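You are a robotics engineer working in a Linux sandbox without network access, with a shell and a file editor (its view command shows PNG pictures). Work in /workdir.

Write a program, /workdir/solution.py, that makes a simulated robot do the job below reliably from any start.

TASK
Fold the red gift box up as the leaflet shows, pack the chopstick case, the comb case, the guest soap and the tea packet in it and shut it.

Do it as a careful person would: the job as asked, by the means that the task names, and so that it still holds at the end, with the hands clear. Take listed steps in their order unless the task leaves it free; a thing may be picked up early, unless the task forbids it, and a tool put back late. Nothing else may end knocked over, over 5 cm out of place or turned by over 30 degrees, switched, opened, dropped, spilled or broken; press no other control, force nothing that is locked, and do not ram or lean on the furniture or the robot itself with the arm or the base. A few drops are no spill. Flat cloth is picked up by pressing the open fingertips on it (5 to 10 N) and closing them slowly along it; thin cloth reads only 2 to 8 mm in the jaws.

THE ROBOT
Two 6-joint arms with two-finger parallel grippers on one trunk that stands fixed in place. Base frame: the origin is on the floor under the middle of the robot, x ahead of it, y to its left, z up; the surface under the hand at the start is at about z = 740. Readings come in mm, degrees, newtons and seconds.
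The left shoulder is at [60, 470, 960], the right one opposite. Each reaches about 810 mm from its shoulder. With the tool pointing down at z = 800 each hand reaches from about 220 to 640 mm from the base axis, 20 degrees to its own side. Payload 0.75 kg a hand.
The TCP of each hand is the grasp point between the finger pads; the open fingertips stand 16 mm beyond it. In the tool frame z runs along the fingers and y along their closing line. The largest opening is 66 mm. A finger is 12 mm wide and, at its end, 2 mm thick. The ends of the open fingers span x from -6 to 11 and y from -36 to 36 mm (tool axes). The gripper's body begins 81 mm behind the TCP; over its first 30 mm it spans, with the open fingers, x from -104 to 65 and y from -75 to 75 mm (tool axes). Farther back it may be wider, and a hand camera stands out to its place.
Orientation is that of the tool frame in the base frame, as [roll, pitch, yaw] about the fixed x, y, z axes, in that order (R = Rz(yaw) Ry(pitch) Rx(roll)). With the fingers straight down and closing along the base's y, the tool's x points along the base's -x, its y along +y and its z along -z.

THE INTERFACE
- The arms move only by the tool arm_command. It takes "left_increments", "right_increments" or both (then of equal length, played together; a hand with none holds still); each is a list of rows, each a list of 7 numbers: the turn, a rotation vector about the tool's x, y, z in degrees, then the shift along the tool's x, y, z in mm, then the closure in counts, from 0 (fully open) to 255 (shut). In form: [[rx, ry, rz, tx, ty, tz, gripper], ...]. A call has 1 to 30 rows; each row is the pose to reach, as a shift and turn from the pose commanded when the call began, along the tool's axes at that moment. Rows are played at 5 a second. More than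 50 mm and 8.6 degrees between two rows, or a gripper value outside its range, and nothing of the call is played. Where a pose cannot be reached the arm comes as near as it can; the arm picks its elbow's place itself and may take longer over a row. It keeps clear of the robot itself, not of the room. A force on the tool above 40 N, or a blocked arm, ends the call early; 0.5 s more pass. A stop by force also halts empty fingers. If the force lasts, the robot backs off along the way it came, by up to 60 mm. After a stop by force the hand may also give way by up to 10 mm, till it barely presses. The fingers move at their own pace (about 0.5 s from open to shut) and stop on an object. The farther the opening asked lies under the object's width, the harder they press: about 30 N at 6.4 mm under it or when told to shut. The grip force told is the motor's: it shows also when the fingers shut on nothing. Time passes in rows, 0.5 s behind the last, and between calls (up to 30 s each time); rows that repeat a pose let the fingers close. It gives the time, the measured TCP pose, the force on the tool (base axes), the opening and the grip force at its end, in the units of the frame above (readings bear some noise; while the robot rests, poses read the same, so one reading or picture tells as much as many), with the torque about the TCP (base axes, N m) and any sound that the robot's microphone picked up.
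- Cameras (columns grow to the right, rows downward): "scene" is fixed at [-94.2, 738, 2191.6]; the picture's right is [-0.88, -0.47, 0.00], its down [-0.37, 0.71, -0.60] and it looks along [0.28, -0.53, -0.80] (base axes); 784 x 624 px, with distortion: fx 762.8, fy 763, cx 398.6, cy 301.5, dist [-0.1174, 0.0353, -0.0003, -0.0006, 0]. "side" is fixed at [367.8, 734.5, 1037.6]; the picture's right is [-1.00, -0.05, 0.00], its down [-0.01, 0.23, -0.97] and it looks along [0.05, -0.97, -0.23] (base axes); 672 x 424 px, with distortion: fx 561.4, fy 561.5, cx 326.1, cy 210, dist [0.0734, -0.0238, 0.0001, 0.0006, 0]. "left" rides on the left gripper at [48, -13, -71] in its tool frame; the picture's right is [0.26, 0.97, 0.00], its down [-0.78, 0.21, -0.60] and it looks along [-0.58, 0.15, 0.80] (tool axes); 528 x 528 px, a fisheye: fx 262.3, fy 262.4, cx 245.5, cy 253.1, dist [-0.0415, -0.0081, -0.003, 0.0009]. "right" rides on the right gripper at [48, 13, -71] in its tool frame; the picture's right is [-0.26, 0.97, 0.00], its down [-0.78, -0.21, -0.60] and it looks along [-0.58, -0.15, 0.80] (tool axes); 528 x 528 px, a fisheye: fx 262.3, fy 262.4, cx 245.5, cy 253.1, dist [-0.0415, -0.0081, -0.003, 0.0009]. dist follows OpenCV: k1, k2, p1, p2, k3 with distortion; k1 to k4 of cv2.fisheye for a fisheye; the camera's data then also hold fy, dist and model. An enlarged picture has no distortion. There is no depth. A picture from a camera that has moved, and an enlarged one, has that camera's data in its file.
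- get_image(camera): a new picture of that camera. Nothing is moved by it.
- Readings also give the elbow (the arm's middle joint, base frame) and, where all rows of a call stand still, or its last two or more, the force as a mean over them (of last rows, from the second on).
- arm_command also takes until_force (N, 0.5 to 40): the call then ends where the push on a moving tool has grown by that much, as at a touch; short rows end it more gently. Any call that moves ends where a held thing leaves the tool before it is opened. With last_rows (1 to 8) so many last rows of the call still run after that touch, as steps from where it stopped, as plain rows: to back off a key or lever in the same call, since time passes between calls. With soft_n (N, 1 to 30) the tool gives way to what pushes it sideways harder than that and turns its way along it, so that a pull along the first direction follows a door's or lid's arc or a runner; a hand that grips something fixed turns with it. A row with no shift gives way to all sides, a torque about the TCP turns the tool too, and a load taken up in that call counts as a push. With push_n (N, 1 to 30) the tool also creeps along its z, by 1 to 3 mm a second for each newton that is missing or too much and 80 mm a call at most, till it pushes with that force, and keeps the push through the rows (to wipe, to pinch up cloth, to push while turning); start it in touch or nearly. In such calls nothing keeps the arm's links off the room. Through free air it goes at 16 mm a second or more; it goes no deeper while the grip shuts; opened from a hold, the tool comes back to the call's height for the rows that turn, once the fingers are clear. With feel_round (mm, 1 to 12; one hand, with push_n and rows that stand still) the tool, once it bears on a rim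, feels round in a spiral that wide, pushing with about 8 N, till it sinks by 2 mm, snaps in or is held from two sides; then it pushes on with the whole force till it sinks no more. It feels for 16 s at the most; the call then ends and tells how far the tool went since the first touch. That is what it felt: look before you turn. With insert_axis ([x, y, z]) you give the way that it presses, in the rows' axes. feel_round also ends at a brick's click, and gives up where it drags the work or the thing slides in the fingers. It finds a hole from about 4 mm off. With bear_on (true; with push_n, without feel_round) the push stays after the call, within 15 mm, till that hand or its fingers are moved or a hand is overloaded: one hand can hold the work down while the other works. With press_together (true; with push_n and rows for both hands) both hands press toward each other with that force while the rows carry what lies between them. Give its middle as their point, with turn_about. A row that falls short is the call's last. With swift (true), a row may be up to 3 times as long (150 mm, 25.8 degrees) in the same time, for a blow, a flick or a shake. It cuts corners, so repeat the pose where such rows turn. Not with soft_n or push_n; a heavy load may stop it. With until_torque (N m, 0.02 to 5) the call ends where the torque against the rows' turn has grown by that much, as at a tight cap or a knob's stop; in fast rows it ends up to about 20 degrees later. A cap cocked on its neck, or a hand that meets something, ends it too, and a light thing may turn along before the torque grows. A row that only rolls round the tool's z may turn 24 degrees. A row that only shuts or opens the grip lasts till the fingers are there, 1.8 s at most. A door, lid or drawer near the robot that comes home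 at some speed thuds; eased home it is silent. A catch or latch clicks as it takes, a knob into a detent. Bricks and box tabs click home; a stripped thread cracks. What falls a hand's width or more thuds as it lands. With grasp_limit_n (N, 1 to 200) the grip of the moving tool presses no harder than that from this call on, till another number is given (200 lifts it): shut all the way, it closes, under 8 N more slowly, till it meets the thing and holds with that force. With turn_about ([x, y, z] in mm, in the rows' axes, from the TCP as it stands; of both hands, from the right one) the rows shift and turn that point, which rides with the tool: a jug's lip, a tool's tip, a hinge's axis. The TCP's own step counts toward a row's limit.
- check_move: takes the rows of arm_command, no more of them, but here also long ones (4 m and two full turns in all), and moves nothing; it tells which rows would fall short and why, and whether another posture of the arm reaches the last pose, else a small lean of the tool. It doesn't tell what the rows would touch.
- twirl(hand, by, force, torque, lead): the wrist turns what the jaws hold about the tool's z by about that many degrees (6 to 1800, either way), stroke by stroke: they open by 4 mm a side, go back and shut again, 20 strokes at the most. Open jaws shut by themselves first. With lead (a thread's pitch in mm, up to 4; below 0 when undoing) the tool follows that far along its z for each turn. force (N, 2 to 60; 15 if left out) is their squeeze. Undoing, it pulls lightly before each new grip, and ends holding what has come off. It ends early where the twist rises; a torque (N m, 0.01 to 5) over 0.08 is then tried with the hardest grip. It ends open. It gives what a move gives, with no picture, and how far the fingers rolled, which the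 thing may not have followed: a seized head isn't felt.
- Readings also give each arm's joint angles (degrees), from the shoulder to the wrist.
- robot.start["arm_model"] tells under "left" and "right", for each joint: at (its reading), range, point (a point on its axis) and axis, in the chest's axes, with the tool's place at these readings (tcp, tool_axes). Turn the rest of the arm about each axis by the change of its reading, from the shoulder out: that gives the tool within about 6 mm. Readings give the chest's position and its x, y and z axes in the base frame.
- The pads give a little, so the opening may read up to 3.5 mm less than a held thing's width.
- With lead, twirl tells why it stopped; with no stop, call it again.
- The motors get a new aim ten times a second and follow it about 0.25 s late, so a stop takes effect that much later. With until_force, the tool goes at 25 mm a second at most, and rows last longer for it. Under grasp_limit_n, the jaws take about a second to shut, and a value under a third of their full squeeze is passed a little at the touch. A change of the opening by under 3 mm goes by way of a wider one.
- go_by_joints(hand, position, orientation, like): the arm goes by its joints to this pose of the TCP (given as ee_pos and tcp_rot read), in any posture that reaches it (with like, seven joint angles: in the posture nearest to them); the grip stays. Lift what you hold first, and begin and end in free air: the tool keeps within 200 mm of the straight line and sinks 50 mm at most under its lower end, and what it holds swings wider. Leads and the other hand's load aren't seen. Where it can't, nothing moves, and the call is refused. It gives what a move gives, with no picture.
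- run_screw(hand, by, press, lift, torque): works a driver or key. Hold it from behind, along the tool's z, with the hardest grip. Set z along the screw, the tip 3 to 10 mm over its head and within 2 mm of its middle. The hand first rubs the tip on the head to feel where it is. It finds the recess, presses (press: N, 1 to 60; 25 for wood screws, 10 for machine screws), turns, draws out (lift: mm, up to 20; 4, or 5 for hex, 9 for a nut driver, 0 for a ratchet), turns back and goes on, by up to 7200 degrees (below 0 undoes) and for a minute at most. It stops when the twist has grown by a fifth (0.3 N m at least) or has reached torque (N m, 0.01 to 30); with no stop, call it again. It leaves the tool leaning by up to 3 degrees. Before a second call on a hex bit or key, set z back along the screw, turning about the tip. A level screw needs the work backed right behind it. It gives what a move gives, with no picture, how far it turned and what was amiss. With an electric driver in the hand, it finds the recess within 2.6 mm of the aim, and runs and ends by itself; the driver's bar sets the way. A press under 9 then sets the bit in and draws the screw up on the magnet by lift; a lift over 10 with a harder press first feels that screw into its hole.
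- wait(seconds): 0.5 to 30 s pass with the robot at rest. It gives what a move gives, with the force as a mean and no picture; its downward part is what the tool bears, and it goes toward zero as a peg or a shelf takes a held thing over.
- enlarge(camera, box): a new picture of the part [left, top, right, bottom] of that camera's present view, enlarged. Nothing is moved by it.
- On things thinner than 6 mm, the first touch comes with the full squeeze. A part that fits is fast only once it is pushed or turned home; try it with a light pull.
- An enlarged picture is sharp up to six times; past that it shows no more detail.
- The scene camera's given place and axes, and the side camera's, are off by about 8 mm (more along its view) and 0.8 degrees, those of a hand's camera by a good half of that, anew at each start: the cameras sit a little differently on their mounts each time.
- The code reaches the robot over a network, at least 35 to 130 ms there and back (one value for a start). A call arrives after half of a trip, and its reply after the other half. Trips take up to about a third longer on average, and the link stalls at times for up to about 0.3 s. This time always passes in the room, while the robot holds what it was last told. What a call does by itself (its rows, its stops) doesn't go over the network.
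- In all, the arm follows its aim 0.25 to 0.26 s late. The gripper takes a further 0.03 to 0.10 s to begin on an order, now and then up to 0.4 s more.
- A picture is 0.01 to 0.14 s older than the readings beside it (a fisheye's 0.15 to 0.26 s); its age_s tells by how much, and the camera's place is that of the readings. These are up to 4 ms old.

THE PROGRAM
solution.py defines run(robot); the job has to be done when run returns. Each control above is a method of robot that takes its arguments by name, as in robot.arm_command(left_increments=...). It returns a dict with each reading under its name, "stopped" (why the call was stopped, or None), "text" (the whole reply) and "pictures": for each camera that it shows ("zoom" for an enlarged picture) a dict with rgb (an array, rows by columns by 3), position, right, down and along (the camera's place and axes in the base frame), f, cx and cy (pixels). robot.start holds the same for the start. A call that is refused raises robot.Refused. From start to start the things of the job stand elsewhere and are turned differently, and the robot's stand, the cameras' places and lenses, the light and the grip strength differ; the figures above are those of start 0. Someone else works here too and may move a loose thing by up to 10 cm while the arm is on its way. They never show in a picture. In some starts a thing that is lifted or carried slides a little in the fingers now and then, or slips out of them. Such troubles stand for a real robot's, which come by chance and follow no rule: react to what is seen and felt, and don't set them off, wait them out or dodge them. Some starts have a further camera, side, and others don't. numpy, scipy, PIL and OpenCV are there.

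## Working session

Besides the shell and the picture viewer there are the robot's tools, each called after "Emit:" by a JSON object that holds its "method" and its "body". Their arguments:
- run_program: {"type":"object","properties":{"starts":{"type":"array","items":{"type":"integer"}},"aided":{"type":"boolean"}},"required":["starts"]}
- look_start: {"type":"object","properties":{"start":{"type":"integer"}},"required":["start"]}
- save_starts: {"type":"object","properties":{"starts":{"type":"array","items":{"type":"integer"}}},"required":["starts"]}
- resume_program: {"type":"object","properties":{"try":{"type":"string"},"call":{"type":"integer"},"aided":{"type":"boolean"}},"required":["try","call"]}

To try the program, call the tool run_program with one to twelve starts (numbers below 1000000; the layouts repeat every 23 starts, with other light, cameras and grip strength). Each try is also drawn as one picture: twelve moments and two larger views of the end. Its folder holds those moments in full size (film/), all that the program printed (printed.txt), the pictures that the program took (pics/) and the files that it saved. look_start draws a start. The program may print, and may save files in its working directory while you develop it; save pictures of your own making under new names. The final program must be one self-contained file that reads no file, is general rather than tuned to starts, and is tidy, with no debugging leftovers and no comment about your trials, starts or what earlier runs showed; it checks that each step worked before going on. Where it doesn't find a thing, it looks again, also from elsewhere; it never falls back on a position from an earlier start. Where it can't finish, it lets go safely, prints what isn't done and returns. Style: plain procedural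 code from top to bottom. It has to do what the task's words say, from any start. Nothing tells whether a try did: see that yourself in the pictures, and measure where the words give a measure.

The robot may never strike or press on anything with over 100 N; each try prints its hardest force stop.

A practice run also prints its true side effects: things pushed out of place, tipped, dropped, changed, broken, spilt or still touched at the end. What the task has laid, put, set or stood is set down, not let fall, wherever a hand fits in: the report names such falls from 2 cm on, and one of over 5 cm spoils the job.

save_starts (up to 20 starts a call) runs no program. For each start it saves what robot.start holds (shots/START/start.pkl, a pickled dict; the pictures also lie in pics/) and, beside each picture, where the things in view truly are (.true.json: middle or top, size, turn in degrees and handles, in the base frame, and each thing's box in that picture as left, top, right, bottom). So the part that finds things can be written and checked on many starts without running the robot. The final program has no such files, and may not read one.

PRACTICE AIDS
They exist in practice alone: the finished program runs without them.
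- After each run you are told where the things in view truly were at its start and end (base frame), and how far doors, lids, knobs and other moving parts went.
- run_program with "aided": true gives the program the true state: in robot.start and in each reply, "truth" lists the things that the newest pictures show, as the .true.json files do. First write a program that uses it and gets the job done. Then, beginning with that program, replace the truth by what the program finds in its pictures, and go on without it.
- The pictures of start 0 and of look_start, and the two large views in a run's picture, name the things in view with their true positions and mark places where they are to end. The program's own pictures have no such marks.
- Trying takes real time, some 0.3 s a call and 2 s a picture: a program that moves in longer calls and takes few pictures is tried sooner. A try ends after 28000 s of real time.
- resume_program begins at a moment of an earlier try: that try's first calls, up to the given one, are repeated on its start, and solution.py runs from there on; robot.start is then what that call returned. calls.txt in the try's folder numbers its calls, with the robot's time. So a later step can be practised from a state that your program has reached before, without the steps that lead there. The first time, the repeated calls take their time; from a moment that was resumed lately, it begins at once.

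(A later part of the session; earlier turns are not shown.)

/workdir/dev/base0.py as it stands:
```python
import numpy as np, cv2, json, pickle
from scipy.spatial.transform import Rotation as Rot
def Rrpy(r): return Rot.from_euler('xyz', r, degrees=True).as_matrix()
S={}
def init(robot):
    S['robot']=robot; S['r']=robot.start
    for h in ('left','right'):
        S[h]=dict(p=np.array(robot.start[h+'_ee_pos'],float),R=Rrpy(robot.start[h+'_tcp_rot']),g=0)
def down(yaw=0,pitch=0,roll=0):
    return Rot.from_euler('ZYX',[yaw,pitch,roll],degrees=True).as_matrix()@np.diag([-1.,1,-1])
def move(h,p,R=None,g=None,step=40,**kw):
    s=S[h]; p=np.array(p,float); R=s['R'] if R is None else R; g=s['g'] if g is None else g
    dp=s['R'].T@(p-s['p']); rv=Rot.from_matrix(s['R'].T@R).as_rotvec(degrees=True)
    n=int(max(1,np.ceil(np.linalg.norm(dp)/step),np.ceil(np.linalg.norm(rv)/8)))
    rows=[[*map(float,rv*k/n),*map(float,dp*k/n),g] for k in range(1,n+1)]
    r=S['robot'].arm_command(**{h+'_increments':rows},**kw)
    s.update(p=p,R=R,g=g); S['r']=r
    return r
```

View /workdir/pics/v.png

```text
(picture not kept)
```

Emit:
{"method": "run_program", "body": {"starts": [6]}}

```text
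start 6: the program ran to its end; ended at 27 s after 33 calls; force stops 0; side effects: none; picture: runs/006_start6/film.png
truly, at the start (base frame, mm): red gift box middle [325.0, -95.0, 741.0], turned -87.0 degrees; chopstick case middle [380.0, 208.0, 748.0], turned 61.0 degrees; red gift box inside top [329.0, -95.0, 742.0], turned -87.0 degrees; comb case middle [463.0, -514.0, 748.0], turned -70.0 degrees; guest soap middle [544.0, 100.0, 749.0], turned -96.0 degrees; tea packet middle [552.0, -351.0, 749.0], turned 0.0 degrees; red gift box left outer wall middle [318.0, 34.0, 741.0], turned to 0.0 degrees (shut 90.0, open 0.0); red gift box left wall top middle [316.0, 65.0, 741.0], turned to 0.0 degrees (shut 90.0, open 0.0); red gift box left back ear middle [401.0, 33.0, 741.0], turned to 0.0 degrees (shut 90.0, open 0.0); red gift box left inner wall middle [314.0, 96.0, 741.0], turned to 0.0 degrees (shut 90.0, open 0.0); red gift box left front ear middle [235.0, 23.0, 741.0], turned to -0.0 degrees (shut 90.0, open 0.0); red gift box back wall middle [409.0, -90.0, 741.0], turned to -0.0 degrees (shut 90.0, open 0.0); red gift box left lid wing middle [488.0, 28.0, 741.0], turned to 0.0 degrees (shut 90.0, open 0.0); red gift box right outer wall middle [332.0, -224.0, 741.0], turned to 0.0 degrees (shut 90.0, open 0.0); red gift box right wall top middle [334.0, -255.0, 741.0], turned to 0.0 degrees (shut 90.0, open 0.0); red gift box right inner wall middle [335.0, -285.0, 741.0], turned to 0.0 degrees (shut 90.0, open 0.0)
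truly, at the end (base frame, mm): red gift box middle [325.0, -95.0, 741.0], turned -87.0 degrees; chopstick case middle [380.0, 208.0, 748.0], turned 61.0 degrees; red gift box inside top [329.0, -95.0, 742.0], turned -87.0 degrees; comb case middle [463.0, -514.0, 748.0], turned -70.0 degrees; guest soap middle [544.0, 100.0, 749.0], turned -96.0 degrees; tea packet middle [552.0, -351.0, 749.0], turned 0.0 degrees; knurled post middle [325.0, 345.0, 780.0], turned 90.0 degrees; knurled post middle [415.0, 345.0, 780.0], turned 90.0 degrees; red gift box left inner wall middle [314.0, 96.0, 741.0], turned to 0.0 degrees (shut 90.0, open 0.0); red gift box left wall top middle [316.0, 65.0, 741.0], turned to 0.0 degrees (shut 90.0, open 0.0); offer board middle [542.0, 360.0, 815.0], turned -90.0 degrees; red gift box left outer wall middle [318.0, 34.0, 741.0], turned to 0.0 degrees (shut 90.0, open 0.0); red gift box right inner wall middle [335.0, -285.0, 741.0], turned to 0.0 degrees (shut 90.0, open 0.0); red gift box right front ear middle [249.0, -222.0, 741.0], turned to -0.0 degrees (shut 90.0, open 0.0); red gift box left front ear middle [235.0, 23.0, 741.0], turned to -0.0 degrees (shut 90.0, open 0.0); red gift box left back ear middle [401.0, 33.0, 741.0], turned to 0.0 degrees (shut 90.0, open 0.0)
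truly, parts that move: red gift box left outer wall turns from 90 (shut) to 0 (open) degrees: 0 at the start, 0 to 0 on the way, 0 at the end; red gift box left wall top turns from 90 (shut) to 0 (open) degrees: 0 at the start, 0 to 0 on the way, 0 at the end; red gift box left back ear turns from 90 (shut) to 0 (open) degrees: 0 at the start, 0 to 0 on the way, 0 at the end; red gift box left inner wall turns from 90 (shut) to 0 (open) degrees: 0 at the start, 0 to 0 on the way, 0 at the end; red gift box left front ear turns from 90 (shut) to 0 (open) degrees: -0 at the start, -0 to -0 on the way, -0 at the end; red gift box back wall turns from 90 (shut) to 0 (open) degrees: -0 at the start, -0 to -0 on the way, -0 at the end; red gift box left lid wing turns from 90 (shut) to 0 (open) degrees: 0 at the start, 0 to 0 on the way, 0 at the end; red gift box right outer wall turns from 90 (shut) to 0 (open) degrees: 0 at the start, 0 to 0 on the way, 0 at the end
dict_keys(['stopped', 'text', 'taken', 'pictures'])
dict_keys(['stopped', 'text', 'taken', 'pictures'])
dict_keys(['stopped', 'text', 'taken', 'pictures'])
dict_keys(['stopped', 'text', 'taken', 'pictures'])
dict_keys(['stopped', 'text', 'taken', 'pictures'])
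dict_keys(['stopped', 'text', 'taken', 'pictures'])
dict_keys(['stopped', 'text', 'taken', 'pictures'])
```

```bash
cd /workdir; ls runs
```

```text
003_start0
004_start0
005_start0
006_start6
```

```bash
cd /workdir; cat > dev/cam.py <<'EOF'
import numpy as np, cv2, json
from scipy.spatial.transform import Rotation as Rot
def load(path):
    d=json.load(open(path.replace('.png','.json')))
    d={k:(np.array(v) if isinstance(v,list) else v) for k,v in d.items()}
    d['rgb']=cv2.imread(path)[:,:,::-1].copy(); return d
def cam_pose(p):
    R=np.stack([p['right'],p['down'],p['along']],1); u,_,vt=np.linalg.svd(R)
    return u@vt, np.array(p['position'],float)
def project(p,X,pose=None):
    R,t=pose or cam_pose(p)
    c=(np.asarray(X,float)-t)@R
    x,y,z=c[...,0],c[...,1],c[...,2]; m=p.get('model')
    if m=='fisheye':
        r=np.hypot(x,y)+1e-9; th=np.arctan2(r,z); k=p['dist']; t2=th*th
        s=th*(1+t2*(k[0]+t2*(k[1]+t2*(k[2]+t2*k[3]))))/r; a,b=x*s,y*s
    else:
        z=np.maximum(z,1e-3); a,b=x/z,y/z
        if m=='radial':
            k=p['dist']; r2=np.minimum(a*a+b*b,2); s=1+r2*(k[0]+r2*(k[1]+r2*k[4]))
            a,b=a*s+2*k[2]*a*b+k[3]*(r2+2*a*a), b*s+k[2]*(r2+2*b*b)+2*k[3]*a*b
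    return np.stack([p['f']*a+p['cx'],p.get('fy',p['f'])*b+p['cy']],-1)
def rectify(p,c,yaw,ur,vr,res,z=741.5,pose=None):
    u=np.arange(ur[1],ur[0],-res); v=np.arange(vr[1],vr[0],-res)
    V,U=np.meshgrid(v,u); a=np.radians(yaw)
    X=np.stack([c[0]+U*np.cos(a)-V*np.sin(a),c[1]+U*np.sin(a)+V*np.cos(a),0*U+z],-1)
    q=project(p,X,pose).astype(np.float32)
    return cv2.remap(p['rgb'],q[...,0],q[...,1],cv2.INTER_CUBIC)
EOF
cd dev; ls ../runs/006_start6/pics | grep png | tr '\n' ' '; python3 - <<'EOF'
from cam import *
import glob
fs=sorted(glob.glob('../runs/006_start6/pics/*zoom.png'))+sorted(glob.glob('../runs/006_start6/pics/*scene.png'))[-1:]
ims=[rectify(load(f),(325,-95),3,(-160,320),(-260,260),1) for f in fs]
W=np.vstack([np.hstack(ims[:4]),np.hstack(ims[4:8])])
cv2.imwrite('../pics/v.png',W[:,:,::-1])
print(open(fs[0].replace('png','json')).read())
EOF
```

```text
000_left.png 000_right.png 000_scene.png 000_side.png 002_scene.png 005_right.png 006_zoom.png 010_right.png 011_zoom.png 014_right.png 015_zoom.png 019_right.png 020_zoom.png 023_right.png 024_zoom.png 028_right.png 029_zoom.png 032_right.png 033_zoom.png 036_scene.png 037_side.png {"position": [333.4, -83.5, 1017.4], "right": [0.2142, 0.9654, -0.1488], "down": [0.9766, -0.2088, 0.052], "along": [0.0192, -0.1565, -0.9875], "f": 416.3, "cx": 265.2, "cy": 453.7, "age_s": 0.207}
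```

View /workdir/pics/v.png

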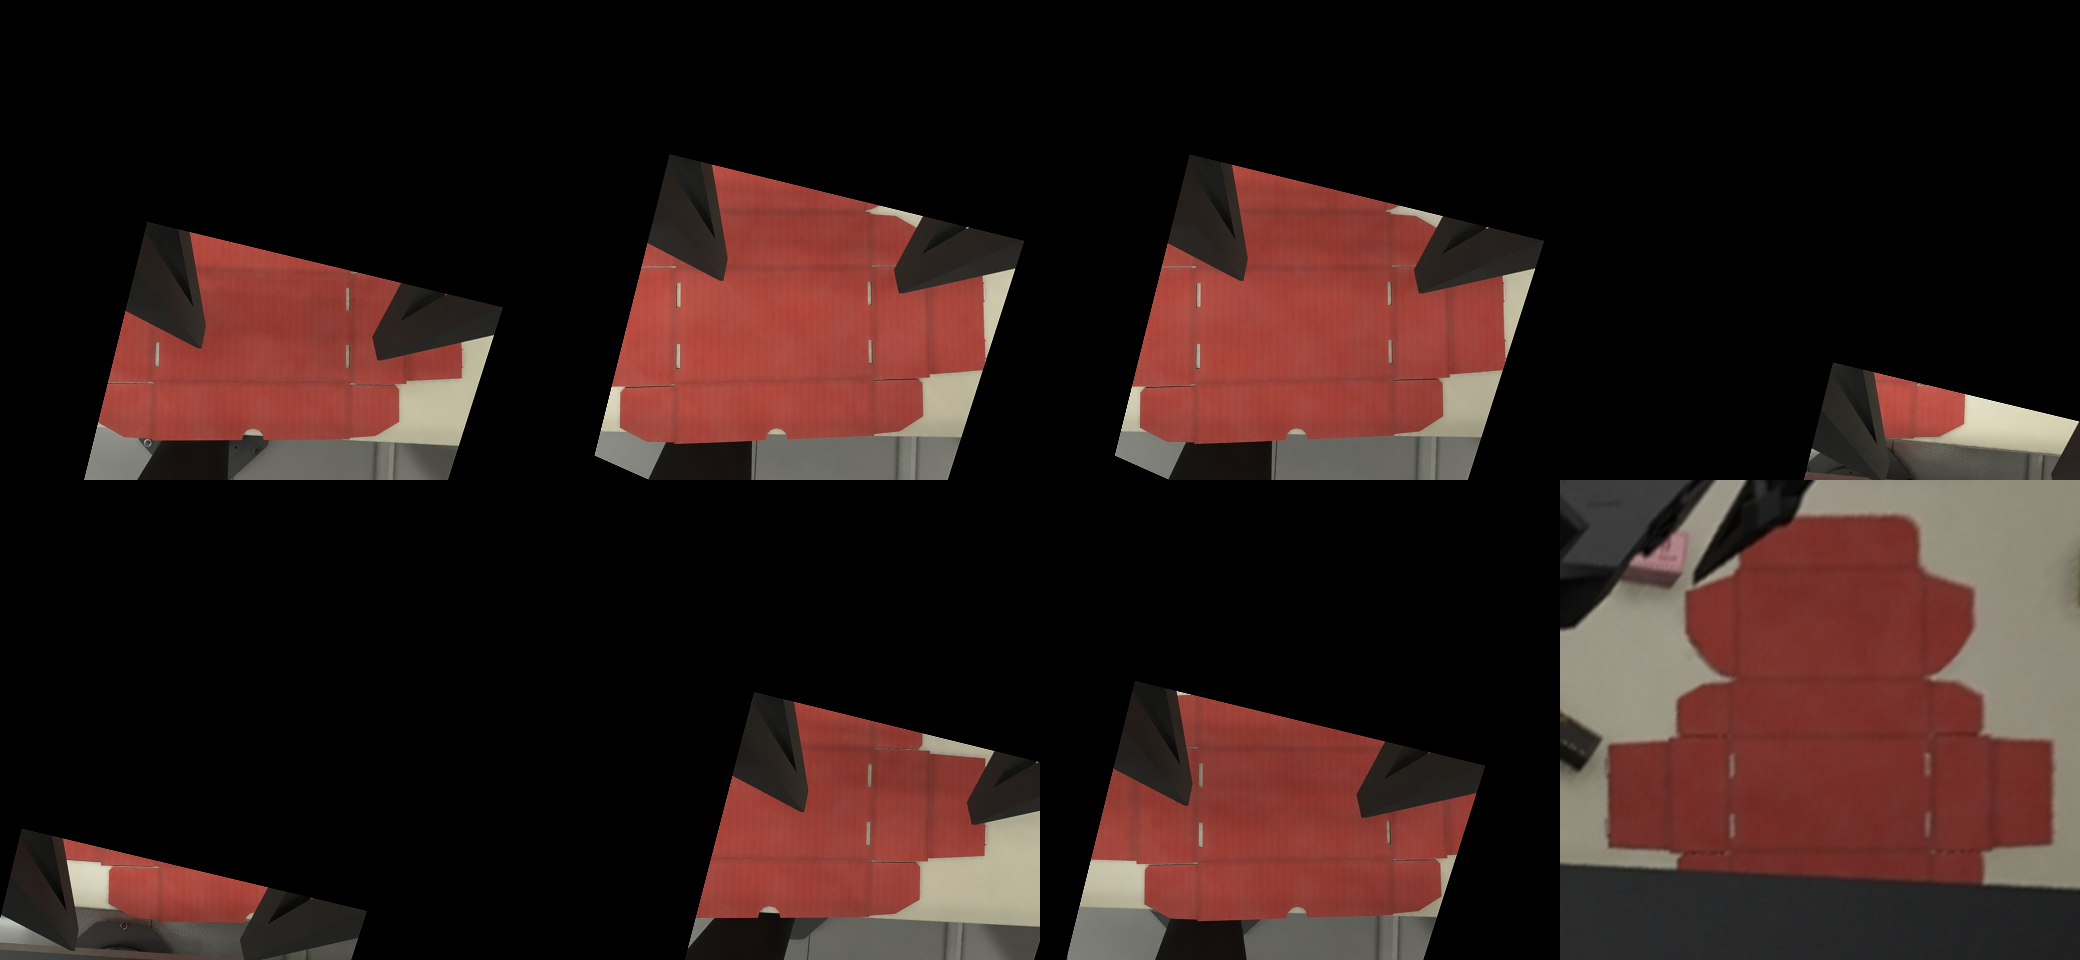

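```bash
cd /workdir; cat dev/base0.py dev/cam.py > solution.py; cat >> solution.py <<'EOF'
def zoomat(robot,cam,X,half):
    p=robot.start['pictures'][cam]; q=project(p,np.array(X,float)); d=np.linalg.norm(np.array(X)-p['position'])
    w=half*p['f']/d; H,W=p['rgb'].shape[:2]; h=w*H/W
    return robot.enlarge(camera=cam,box=[int(q[0]-w),int(q[1]-h),int(q[0]+w),int(q[1]+h)])
def run(robot):
    init(robot)
    r=move('left',[250,400,1000])
    r=move('right',[250,-480,1000])
    robot.get_image(camera='side')
    a=np.radians(-27)
    def W(u,v): return [353+u*np.cos(a)-v*np.sin(a),-89+u*np.sin(a)+v*np.cos(a),741]
    zoomat(robot,'side',W(70,0),400)
    for u,v in [(-50,130),(-50,-130),(70,130),(70,-130),(200,70),(200,-70),(-50,0),(80,0)]:
        zoomat(robot,'side',W(u,v),170)
    zoomat(robot,'scene',W(70,0),330)
    # gripper seen from above, lying level
    for k,(R,g) in enumerate([(down(90,-90),0),(down(90,-90),255),(down(90,-90)@Rot.from_euler('z',90,degrees=True).as_matrix(),255)]):
        r=move('right',[330,-30,1000],R,g); r=robot.wait(seconds=1); print(r['right_ee_pos'],r['right_tcp_rot'],r['right_finger_gap'])
        zoomat(robot,'side',[330,-130,1000],240)
        zoomat(robot,'side',[330,-60,1000],90)
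        robot.get_image(camera='right')
EOF
```

```text
(no output)
```

Emit:
{"method": "run_program", "body": {"starts": [15]}}

```text
start 15: the program ran to its end; ended at 19 s after 28 calls; force stops 0; side effects: none; picture: runs/007_start15/film.png
truly, at the start (base frame, mm): red gift box middle [353.0, -89.0, 741.0], turned -117.0 degrees; chopstick case middle [365.0, 226.0, 748.0], turned -161.0 degrees; red gift box inside top [357.0, -91.0, 742.0], turned -117.0 degrees; comb case middle [396.0, -340.0, 748.0], turned -140.0 degrees; guest soap middle [584.0, 107.0, 749.0], turned -59.0 degrees; tea packet middle [587.0, -325.0, 749.0], turned -44.0 degrees; red gift box right back ear middle [372.0, -236.0, 741.0], turned to 0.0 degrees (shut 90.0, open 0.0); red gift box right lid wing middle [453.0, -267.0, 741.0], turned to 0.0 degrees (shut 90.0, open 0.0); red gift box right wall top middle [281.0, -232.0, 741.0], turned to 0.0 degrees (shut 90.0, open 0.0); red gift box right outer wall middle [295.0, -204.0, 741.0], turned to 0.0 degrees (shut 90.0, open 0.0); red gift box right inner wall middle [267.0, -259.0, 741.0], turned to 0.0 degrees (shut 90.0, open 0.0); red gift box left front ear middle [334.0, 58.0, 741.0], turned to -0.0 degrees (shut 90.0, open 0.0); red gift box left outer wall middle [411.0, 27.0, 741.0], turned to 0.0 degrees (shut 90.0, open 0.0); red gift box left wall top middle [425.0, 54.0, 741.0], turned to 0.0 degrees (shut 90.0, open 0.0); red gift box left inner wall middle [439.0, 81.0, 741.0], turned to 0.0 degrees (shut 90.0, open 0.0); red gift box back wall middle [429.0, -127.0, 741.0], turned to -0.0 degrees (shut 90.0, open 0.0)
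truly, at the end (base frame, mm): red gift box middle [353.0, -89.0, 741.0], turned -117.0 degrees; chopstick case middle [365.0, 226.0, 748.0], turned -161.0 degrees; red gift box inside top [357.0, -91.0, 742.0], turned -117.0 degrees; comb case middle [396.0, -340.0, 748.0], turned -140.0 degrees; guest soap middle [584.0, 107.0, 749.0], turned -59.0 degrees; tea packet middle [587.0, -325.0, 749.0], turned -44.0 degrees; knurled post middle [325.0, 345.0, 780.0], turned 90.0 degrees; red gift box front wall middle [278.0, -51.0, 741.0], turned to 0.0 degrees (shut 90.0, open 0.0); red gift box left front ear middle [334.0, 58.0, 741.0], turned to -0.0 degrees (shut 90.0, open 0.0); red gift box left outer wall middle [411.0, 27.0, 741.0], turned to 0.0 degrees (shut 90.0, open 0.0); knurled post middle [415.0, 345.0, 780.0], turned 90.0 degrees; red gift box left wall top middle [425.0, 54.0, 741.0], turned to 0.0 degrees (shut 90.0, open 0.0); red gift box back wall middle [429.0, -127.0, 741.0], turned to -0.0 degrees (shut 90.0, open 0.0); numeral rail middle [300.0, 540.0, 758.0], turned -90.0 degrees; red gift box left back ear middle [482.0, -16.0, 741.0], turned to 0.0 degrees (shut 90.0, open 0.0); red gift box left inner wall middle [439.0, 81.0, 741.0], turned to 0.0 degrees (shut 90.0, open 0.0)
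truly, parts that move: red gift box right back ear turns from 90 (shut) to 0 (open) degrees: 0 at the start, 0 to 0 on the way, 0 at the end; red gift box right lid wing turns from 90 (shut) to 0 (open) degrees: 0 at the start, 0 to 0 on the way, 0 at the end; red gift box right wall top turns from 90 (shut) to 0 (open) degrees: 0 at the start, 0 to 0 on the way, 0 at the end; red gift box right outer wall turns from 90 (shut) to 0 (open) degrees: 0 at the start, 0 to 0 on the way, 0 at the end; red gift box right inner wall turns from 90 (shut) to 0 (open) degrees: 0 at the start, 0 to 0 on the way, 0 at the end; red gift box left front ear turns from 90 (shut) to 0 (open) degrees: -0 at the start, -0 to -0 on the way, -0 at the end; red gift box left outer wall turns from 90 (shut) to 0 (open) degrees: 0 at the start, 0 to 0 on the way, 0 at the end; red gift box left wall top turns from 90 (shut) to 0 (open) degrees: 0 at the start, 0 to 0 on the way, 0 at the end
[329.3, -31.0, 999.8] [-167.3, 89.3, -77.6] 66.1
[329.4, -30.6, 999.1] [-154.4, 89.4, -64.5] 0.2
[329.1, -30.4, 998.7] [90.3, 0.3, -179.8] 0.2
```

```bash
cd /workdir/dev; python3 - <<'EOF'
from cam import *
import glob
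fs=sorted(glob.glob('../runs/007_start15/pics/*zoom.png'))
print(len(fs))
ims=[rectify(load(f),(353,-89),-27,(-130,290),(-240,240),0.25).astype(float) for f in fs[1:9]]
w=[cv2.erode((i.sum(2)>0).astype(np.uint8),np.ones((9,9))).astype(float)[...,None] for i in ims]
M=sum(i*a for i,a in zip(ims,w))/np.maximum(sum(w),1)
cv2.imwrite('../pics/blank.png',np.clip(M*1.3,0,255)[:,:,::-1].astype(np.uint8))
g=[cv2.imread(f) for f in fs[10:]]
W=np.vstack([np.hstack([cv2.resize(i,(672,424)) for i in g[0::2]]),np.hstack([cv2.resize(i,(672,424)) for i in g[1::2]])])
cv2.imwrite('../pics/v.png',(255*(W/255.)**0.6).astype(np.uint8))
EOF
```

```text
16
```

View /workdir/pics/blank.png

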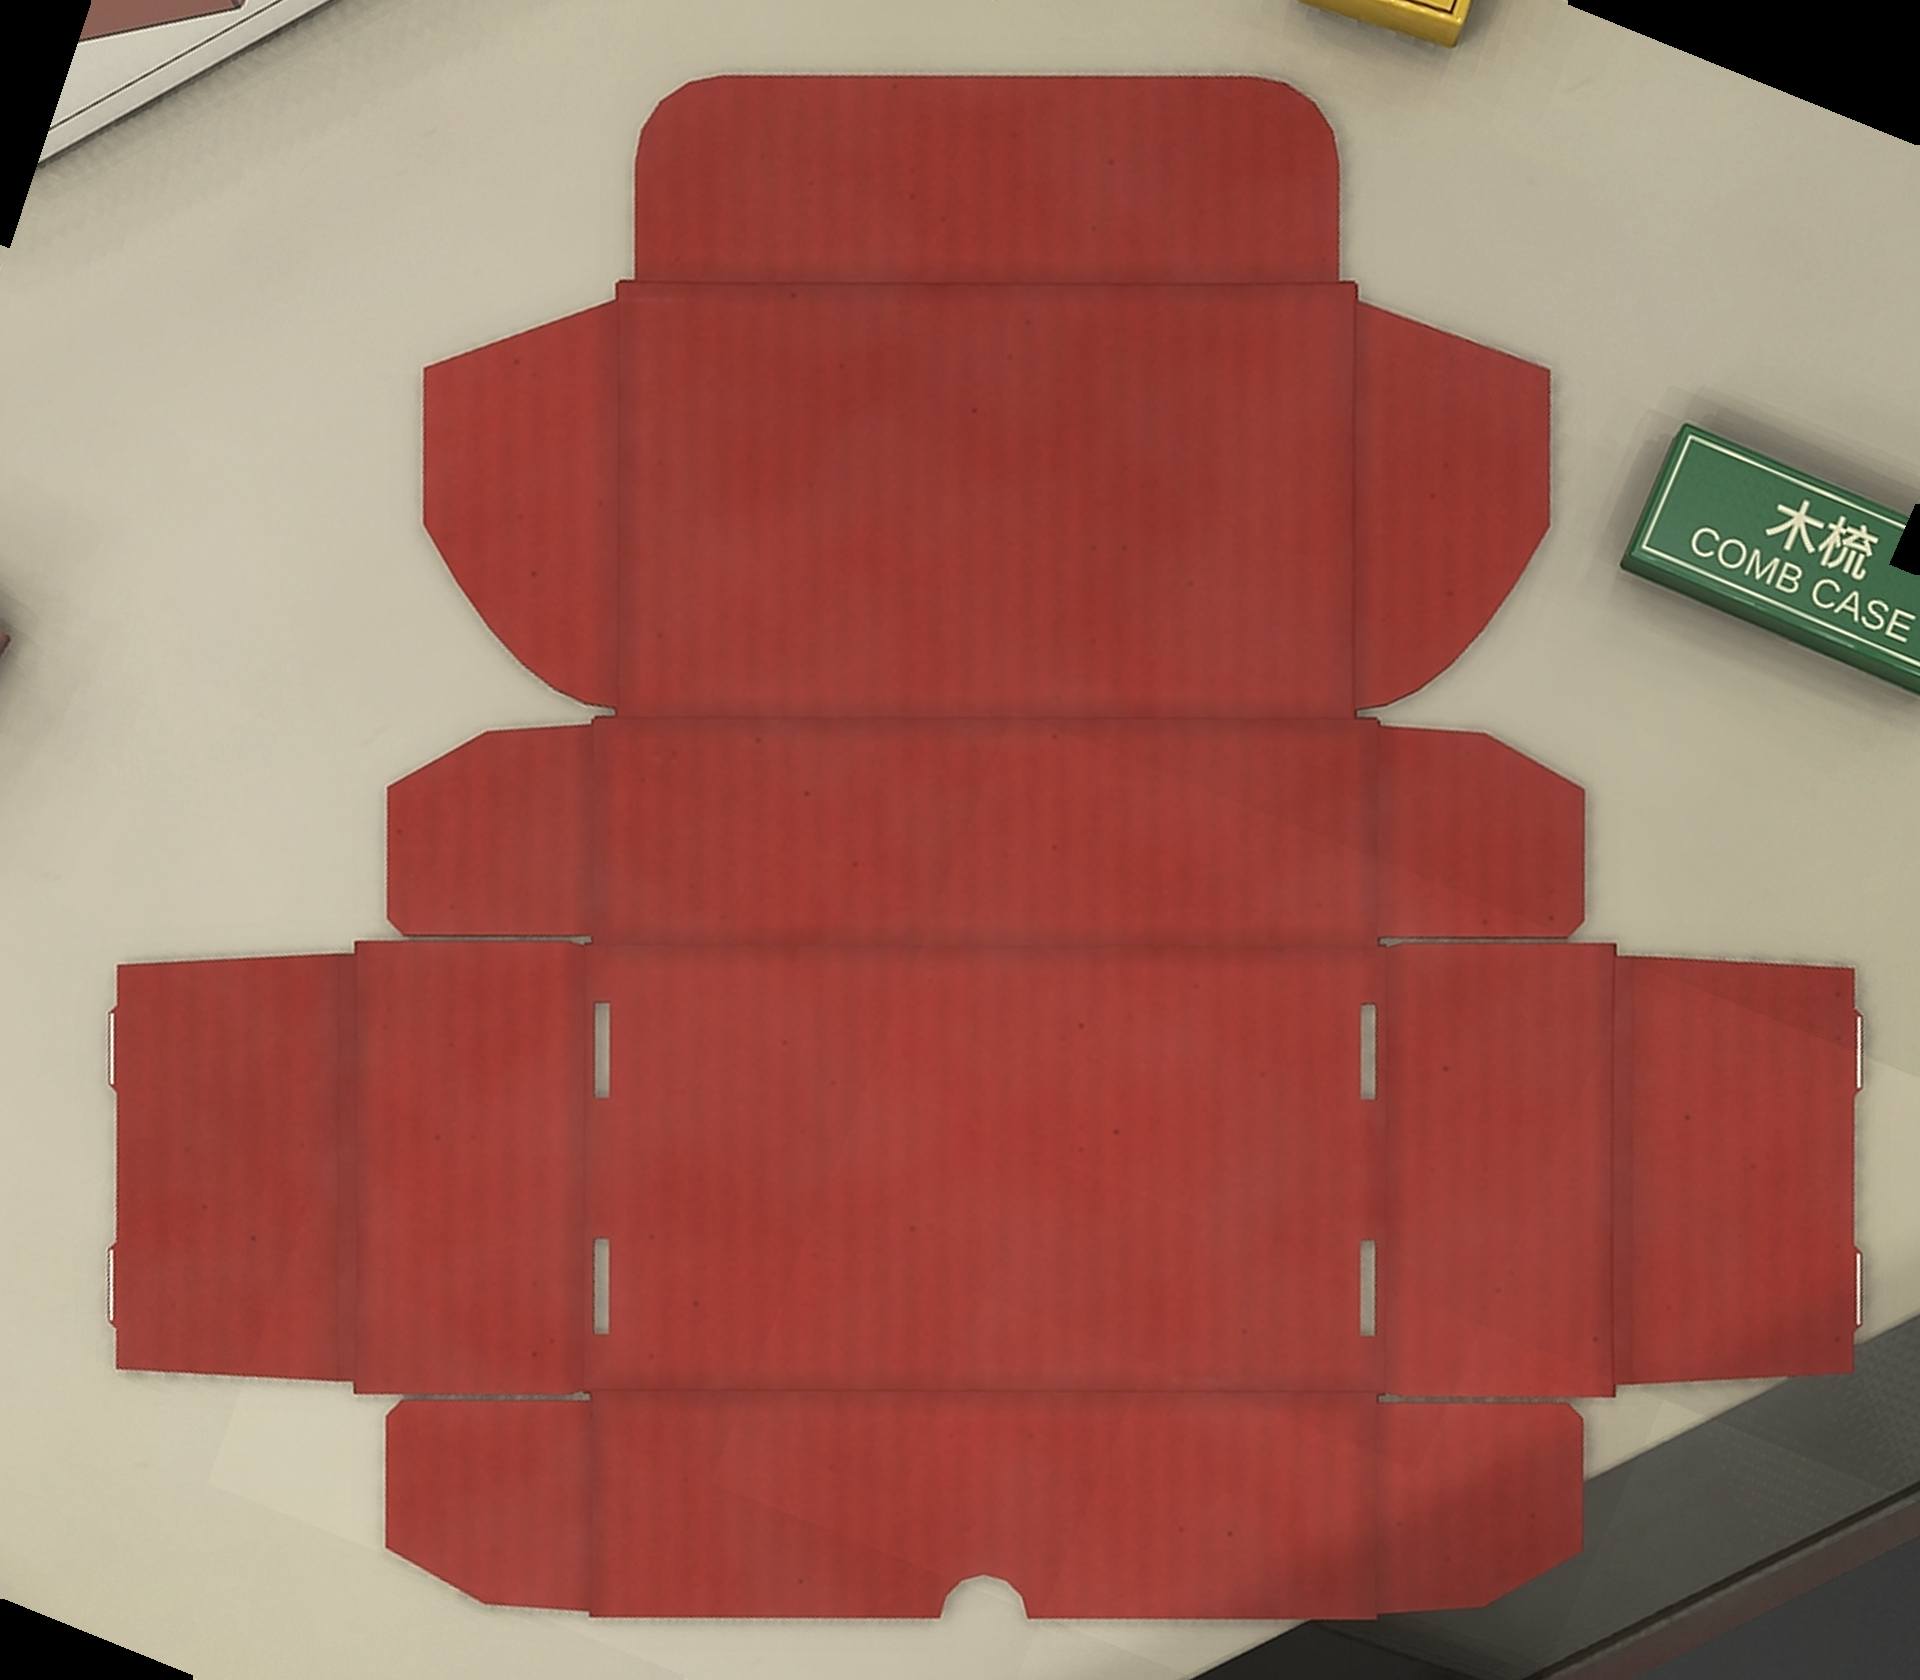

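View /workdir/pics/v.png

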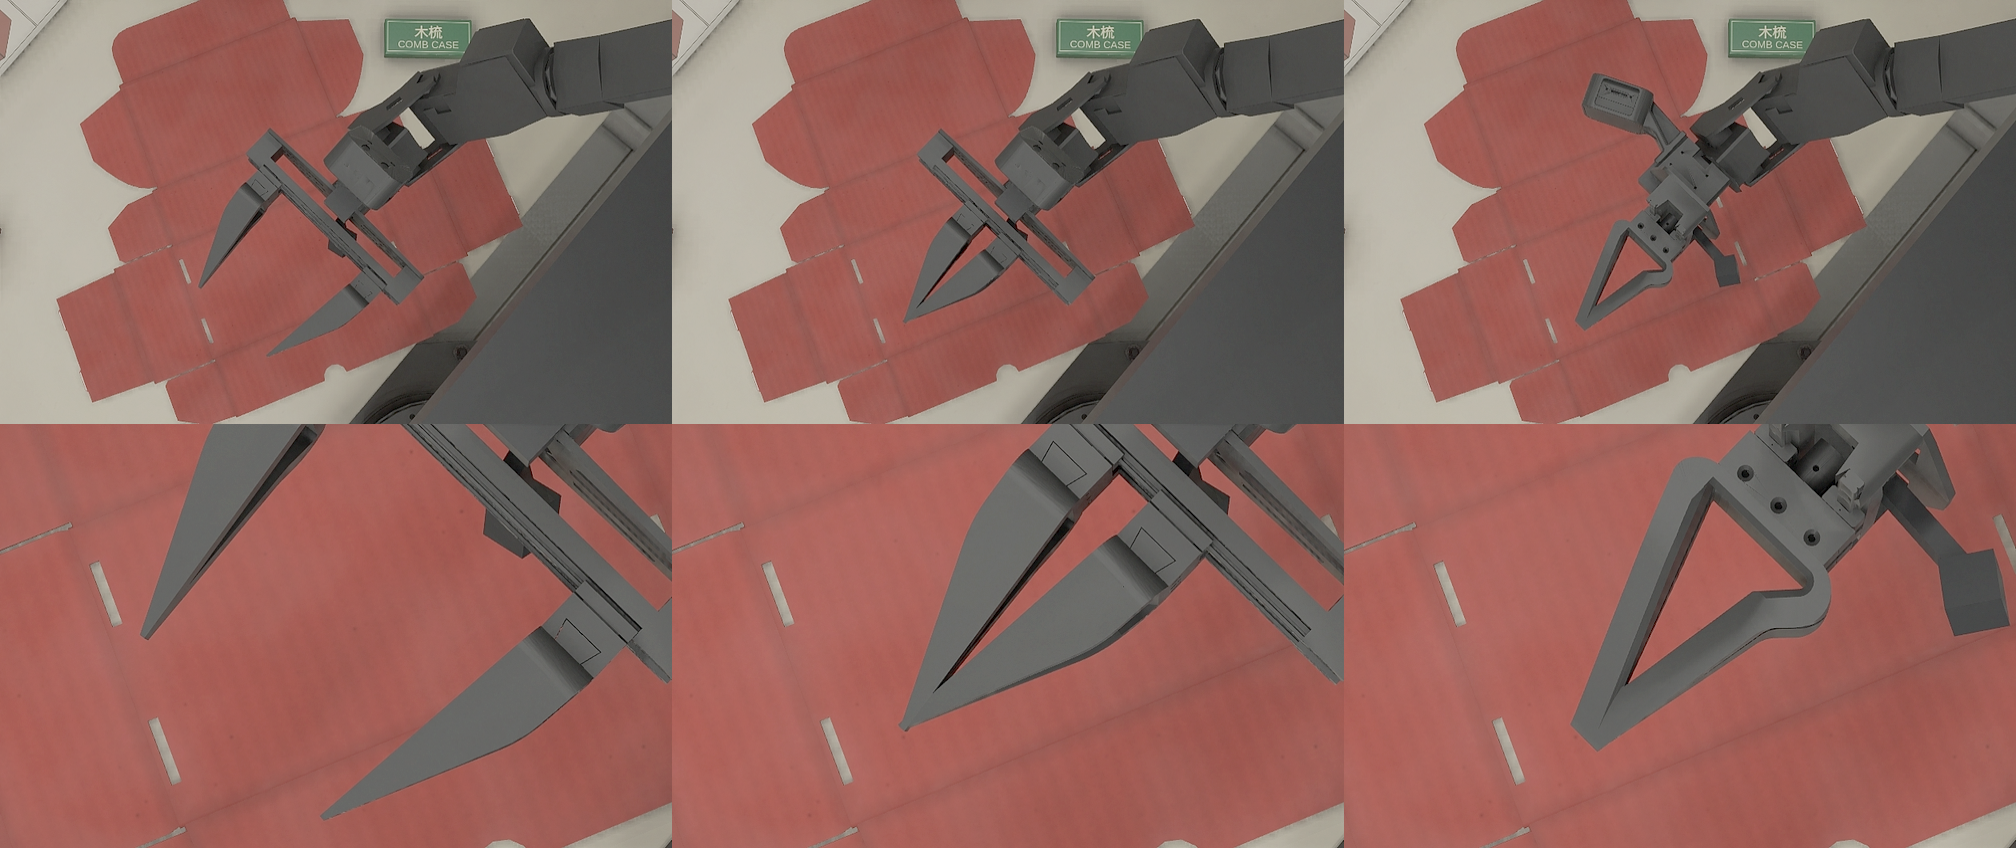

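```bash
cd /workdir/dev; python3 - <<'EOF'
from cam import *
import glob
fs=sorted(glob.glob('../runs/007_start15/pics/*zoom.png'))[10:]
out=[]
for f in (fs[2],fs[4]):
    p=load(f)
    # tool z = +y base ; picture: up = tool z
    im=rectify(p,(329.3,-30.6),90,(-230,40),(-130,130),1/3.,z=999)
    im=(255*(im/255.)**0.6).astype(np.uint8)
    for z in range(-220,41,20):
        y=int((40-z)*3); cv2.line(im,(0,y),(779,y),(255,255,0) if z else (0,255,0),1); cv2.putText(im,str(z),(2,y-2),0,0.4,(255,255,255))
    for v in range(-120,121,20):
        x=int((130-v)*3); cv2.line(im,(x,0),(x,809),(255,255,0) if v else (0,255,0),1); cv2.putText(im,str(v),(x+2,12),0,0.4,(255,255,255))
    out.append(im)
cv2.imwrite('../pics/v.png',np.hstack(out)[:,:,::-1])
EOF
```

```text
(no output)
```

View /workdir/pics/v.png

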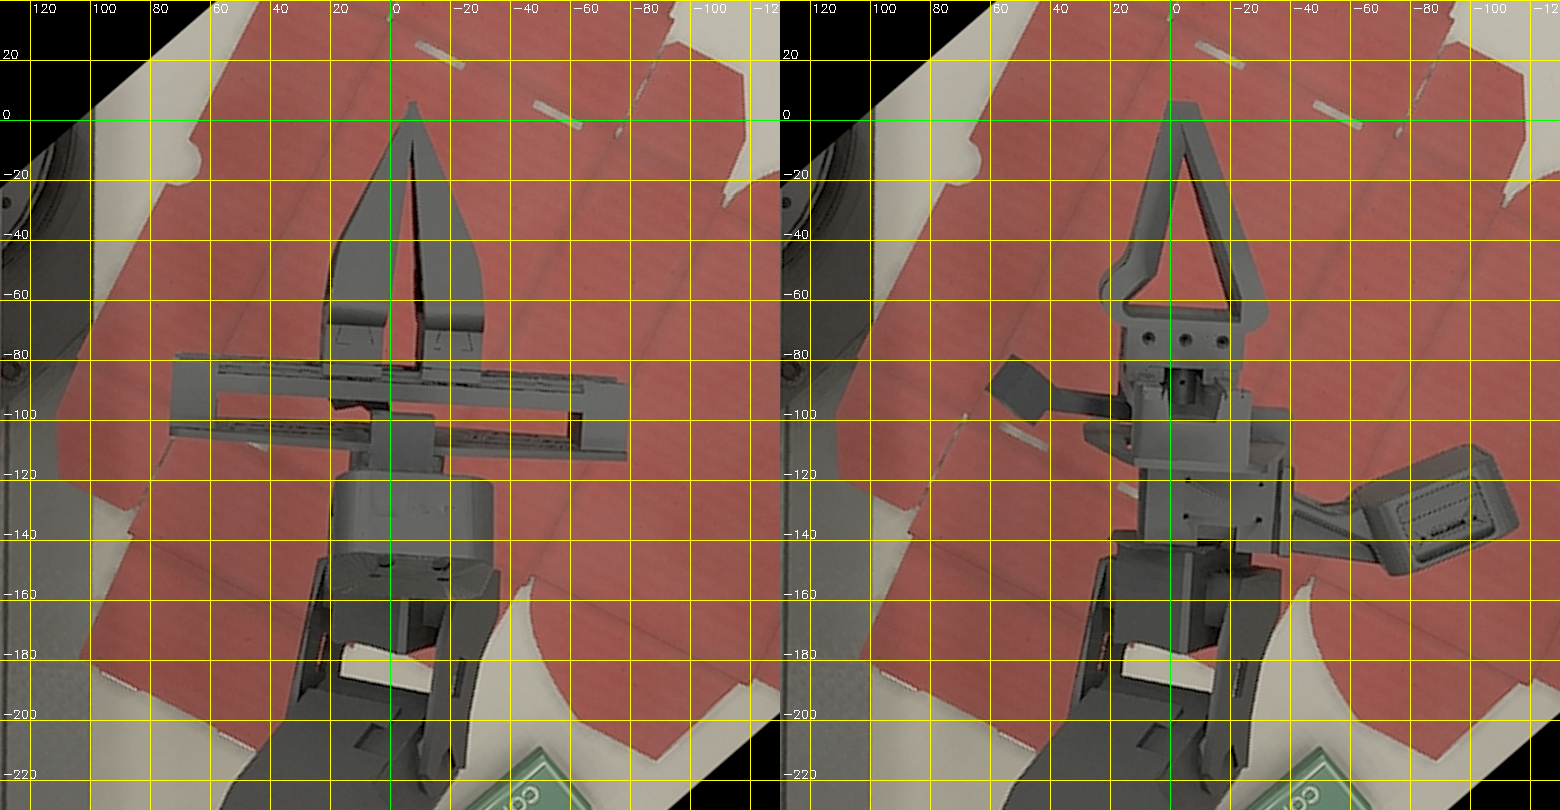

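```bash
cd /workdir
cat > dev/kin.py <<'EOF'
import numpy as np
from scipy.spatial.transform import Rotation as Rot
def rot(axis,deg):
    a=np.radians(deg); x,y,z=axis; K=np.array([[0,-z,y],[z,0,-x],[-y,x,0.]])
    return np.eye(3)+np.sin(a)*K+(1-np.cos(a))*K@K
def make_arm(start,h):
    m=start['arm_model'][h]; idx=[0,1,3,4,5,6]
    ax=np.array(m['axis'],float)[idx]; ax/=np.linalg.norm(ax,axis=1)[:,None]
    u,_,vt=np.linalg.svd(np.array(m['tool_axes']).T)
    return dict(at=np.array(m['at'])[idx],lim=np.array(m['range'])[idx],pt=np.array(m['point'])[idx]+[0,0,960],ax=ax,tcp=np.array(m['tcp'])+[0,0,960],R=u@vt)
def fk(m,q,full=False):
    R=np.eye(3); t=np.zeros(3); P=[];A=[]
    for p,a,d in zip(m['pt'],m['ax'],q-m['at']):
        P.append(R@p+t); A.append(R@a)
        Q=rot(a,d); t=R@(p-Q@p)+t; R=R@Q
    if full: return R@m['tcp']+t,R@m['R'],np.array(P),np.array(A)
    return R@m['tcp']+t,R@m['R']
def ik(m,p,R,q):
    q=np.array(q,float)
    for i in range(60):
        t,Q,P,A=fk(m,q,True)
        e=np.r_[p-t,200*Rot.from_matrix(R@Q.T).as_rotvec()]
        if np.abs(e).max()<0.01: break
        J=np.vstack([np.cross(A,t-P).T,200*A.T])
        d=np.degrees(np.linalg.solve(J.T@J+4*np.eye(6),J.T@e))
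        q=np.clip(q+d*min(1,20/np.abs(d).max()),m['lim'][:,0],m['lim'][:,1])
    return q,np.linalg.norm(e)
EOF
cd dev; python3 - <<'EOF'
from kin import *
import pickle
np.set_printoptions(precision=2,suppress=True,linewidth=150)
for s in (0,6,15):
  st=pickle.load(open(f'../shots/{s}/start.pkl','rb'))
  for h in ('left','right'):
    m=make_arm(st,h); t,R,P,A=fk(m,np.array([0,0,90,0,0,0.]),True)
    print(h,t,R.round(3).tolist()); 
    if s==0: print(np.hstack([P,A]))
EOF
```

```text
left [ 619.29  469.93 1260.05] [[0.001, 0.0, 1.0], [-0.001, 1.0, -0.0], [-1.0, -0.001, 0.001]]
[[  60.    470.    911.9     0.      0.     -1.  ]
 [  60.    470.    960.     -0.      1.      0.  ]
 [ 119.54  469.97 1260.02   -0.      1.      0.  ]
 [ 319.55  470.01 1260.06   -1.      0.      0.  ]
 [ 419.56  469.96 1260.02    0.      1.      0.  ]
 [ 524.28  469.95 1259.97   -1.      0.     -0.  ]]
right [ 619.3  -469.92 1260.  ] [[0.001, -0.0, 1.0], [0.001, 1.0, 0.0], [-1.0, 0.001, 0.001]]
[[  60.   -470.    912.      0.      0.      1.  ]
 [  60.   -470.    960.     -0.      1.      0.  ]
 [ 119.61 -470.   1259.97   -0.      1.     -0.  ]
 [ 319.57 -470.   1260.      1.      0.     -0.  ]
 [ 419.58 -470.03 1259.92   -0.      1.     -0.  ]
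 [ 524.3  -469.93 1259.89    1.      0.     -0.  ]]
left [ 619.34  469.92 1260.03] [[0.001, 0.0, 1.0], [-0.001, 1.0, -0.0], [-1.0, -0.001, 0.001]]
right [ 619.32 -470.04 1259.97] [[0.001, 0.0, 1.0], [0.001, 1.0, -0.0], [-1.0, 0.001, 0.001]]
left [ 619.35  470.06 1260.16] [[0.001, -0.0, 1.0], [-0.001, 1.0, 0.0], [-1.0, -0.001, 0.001]]
right [ 619.29 -470.   1260.03] [[0.001, 0.0, 1.0], [0.001, 1.0, -0.0], [-1.0, 0.001, 0.001]]
```

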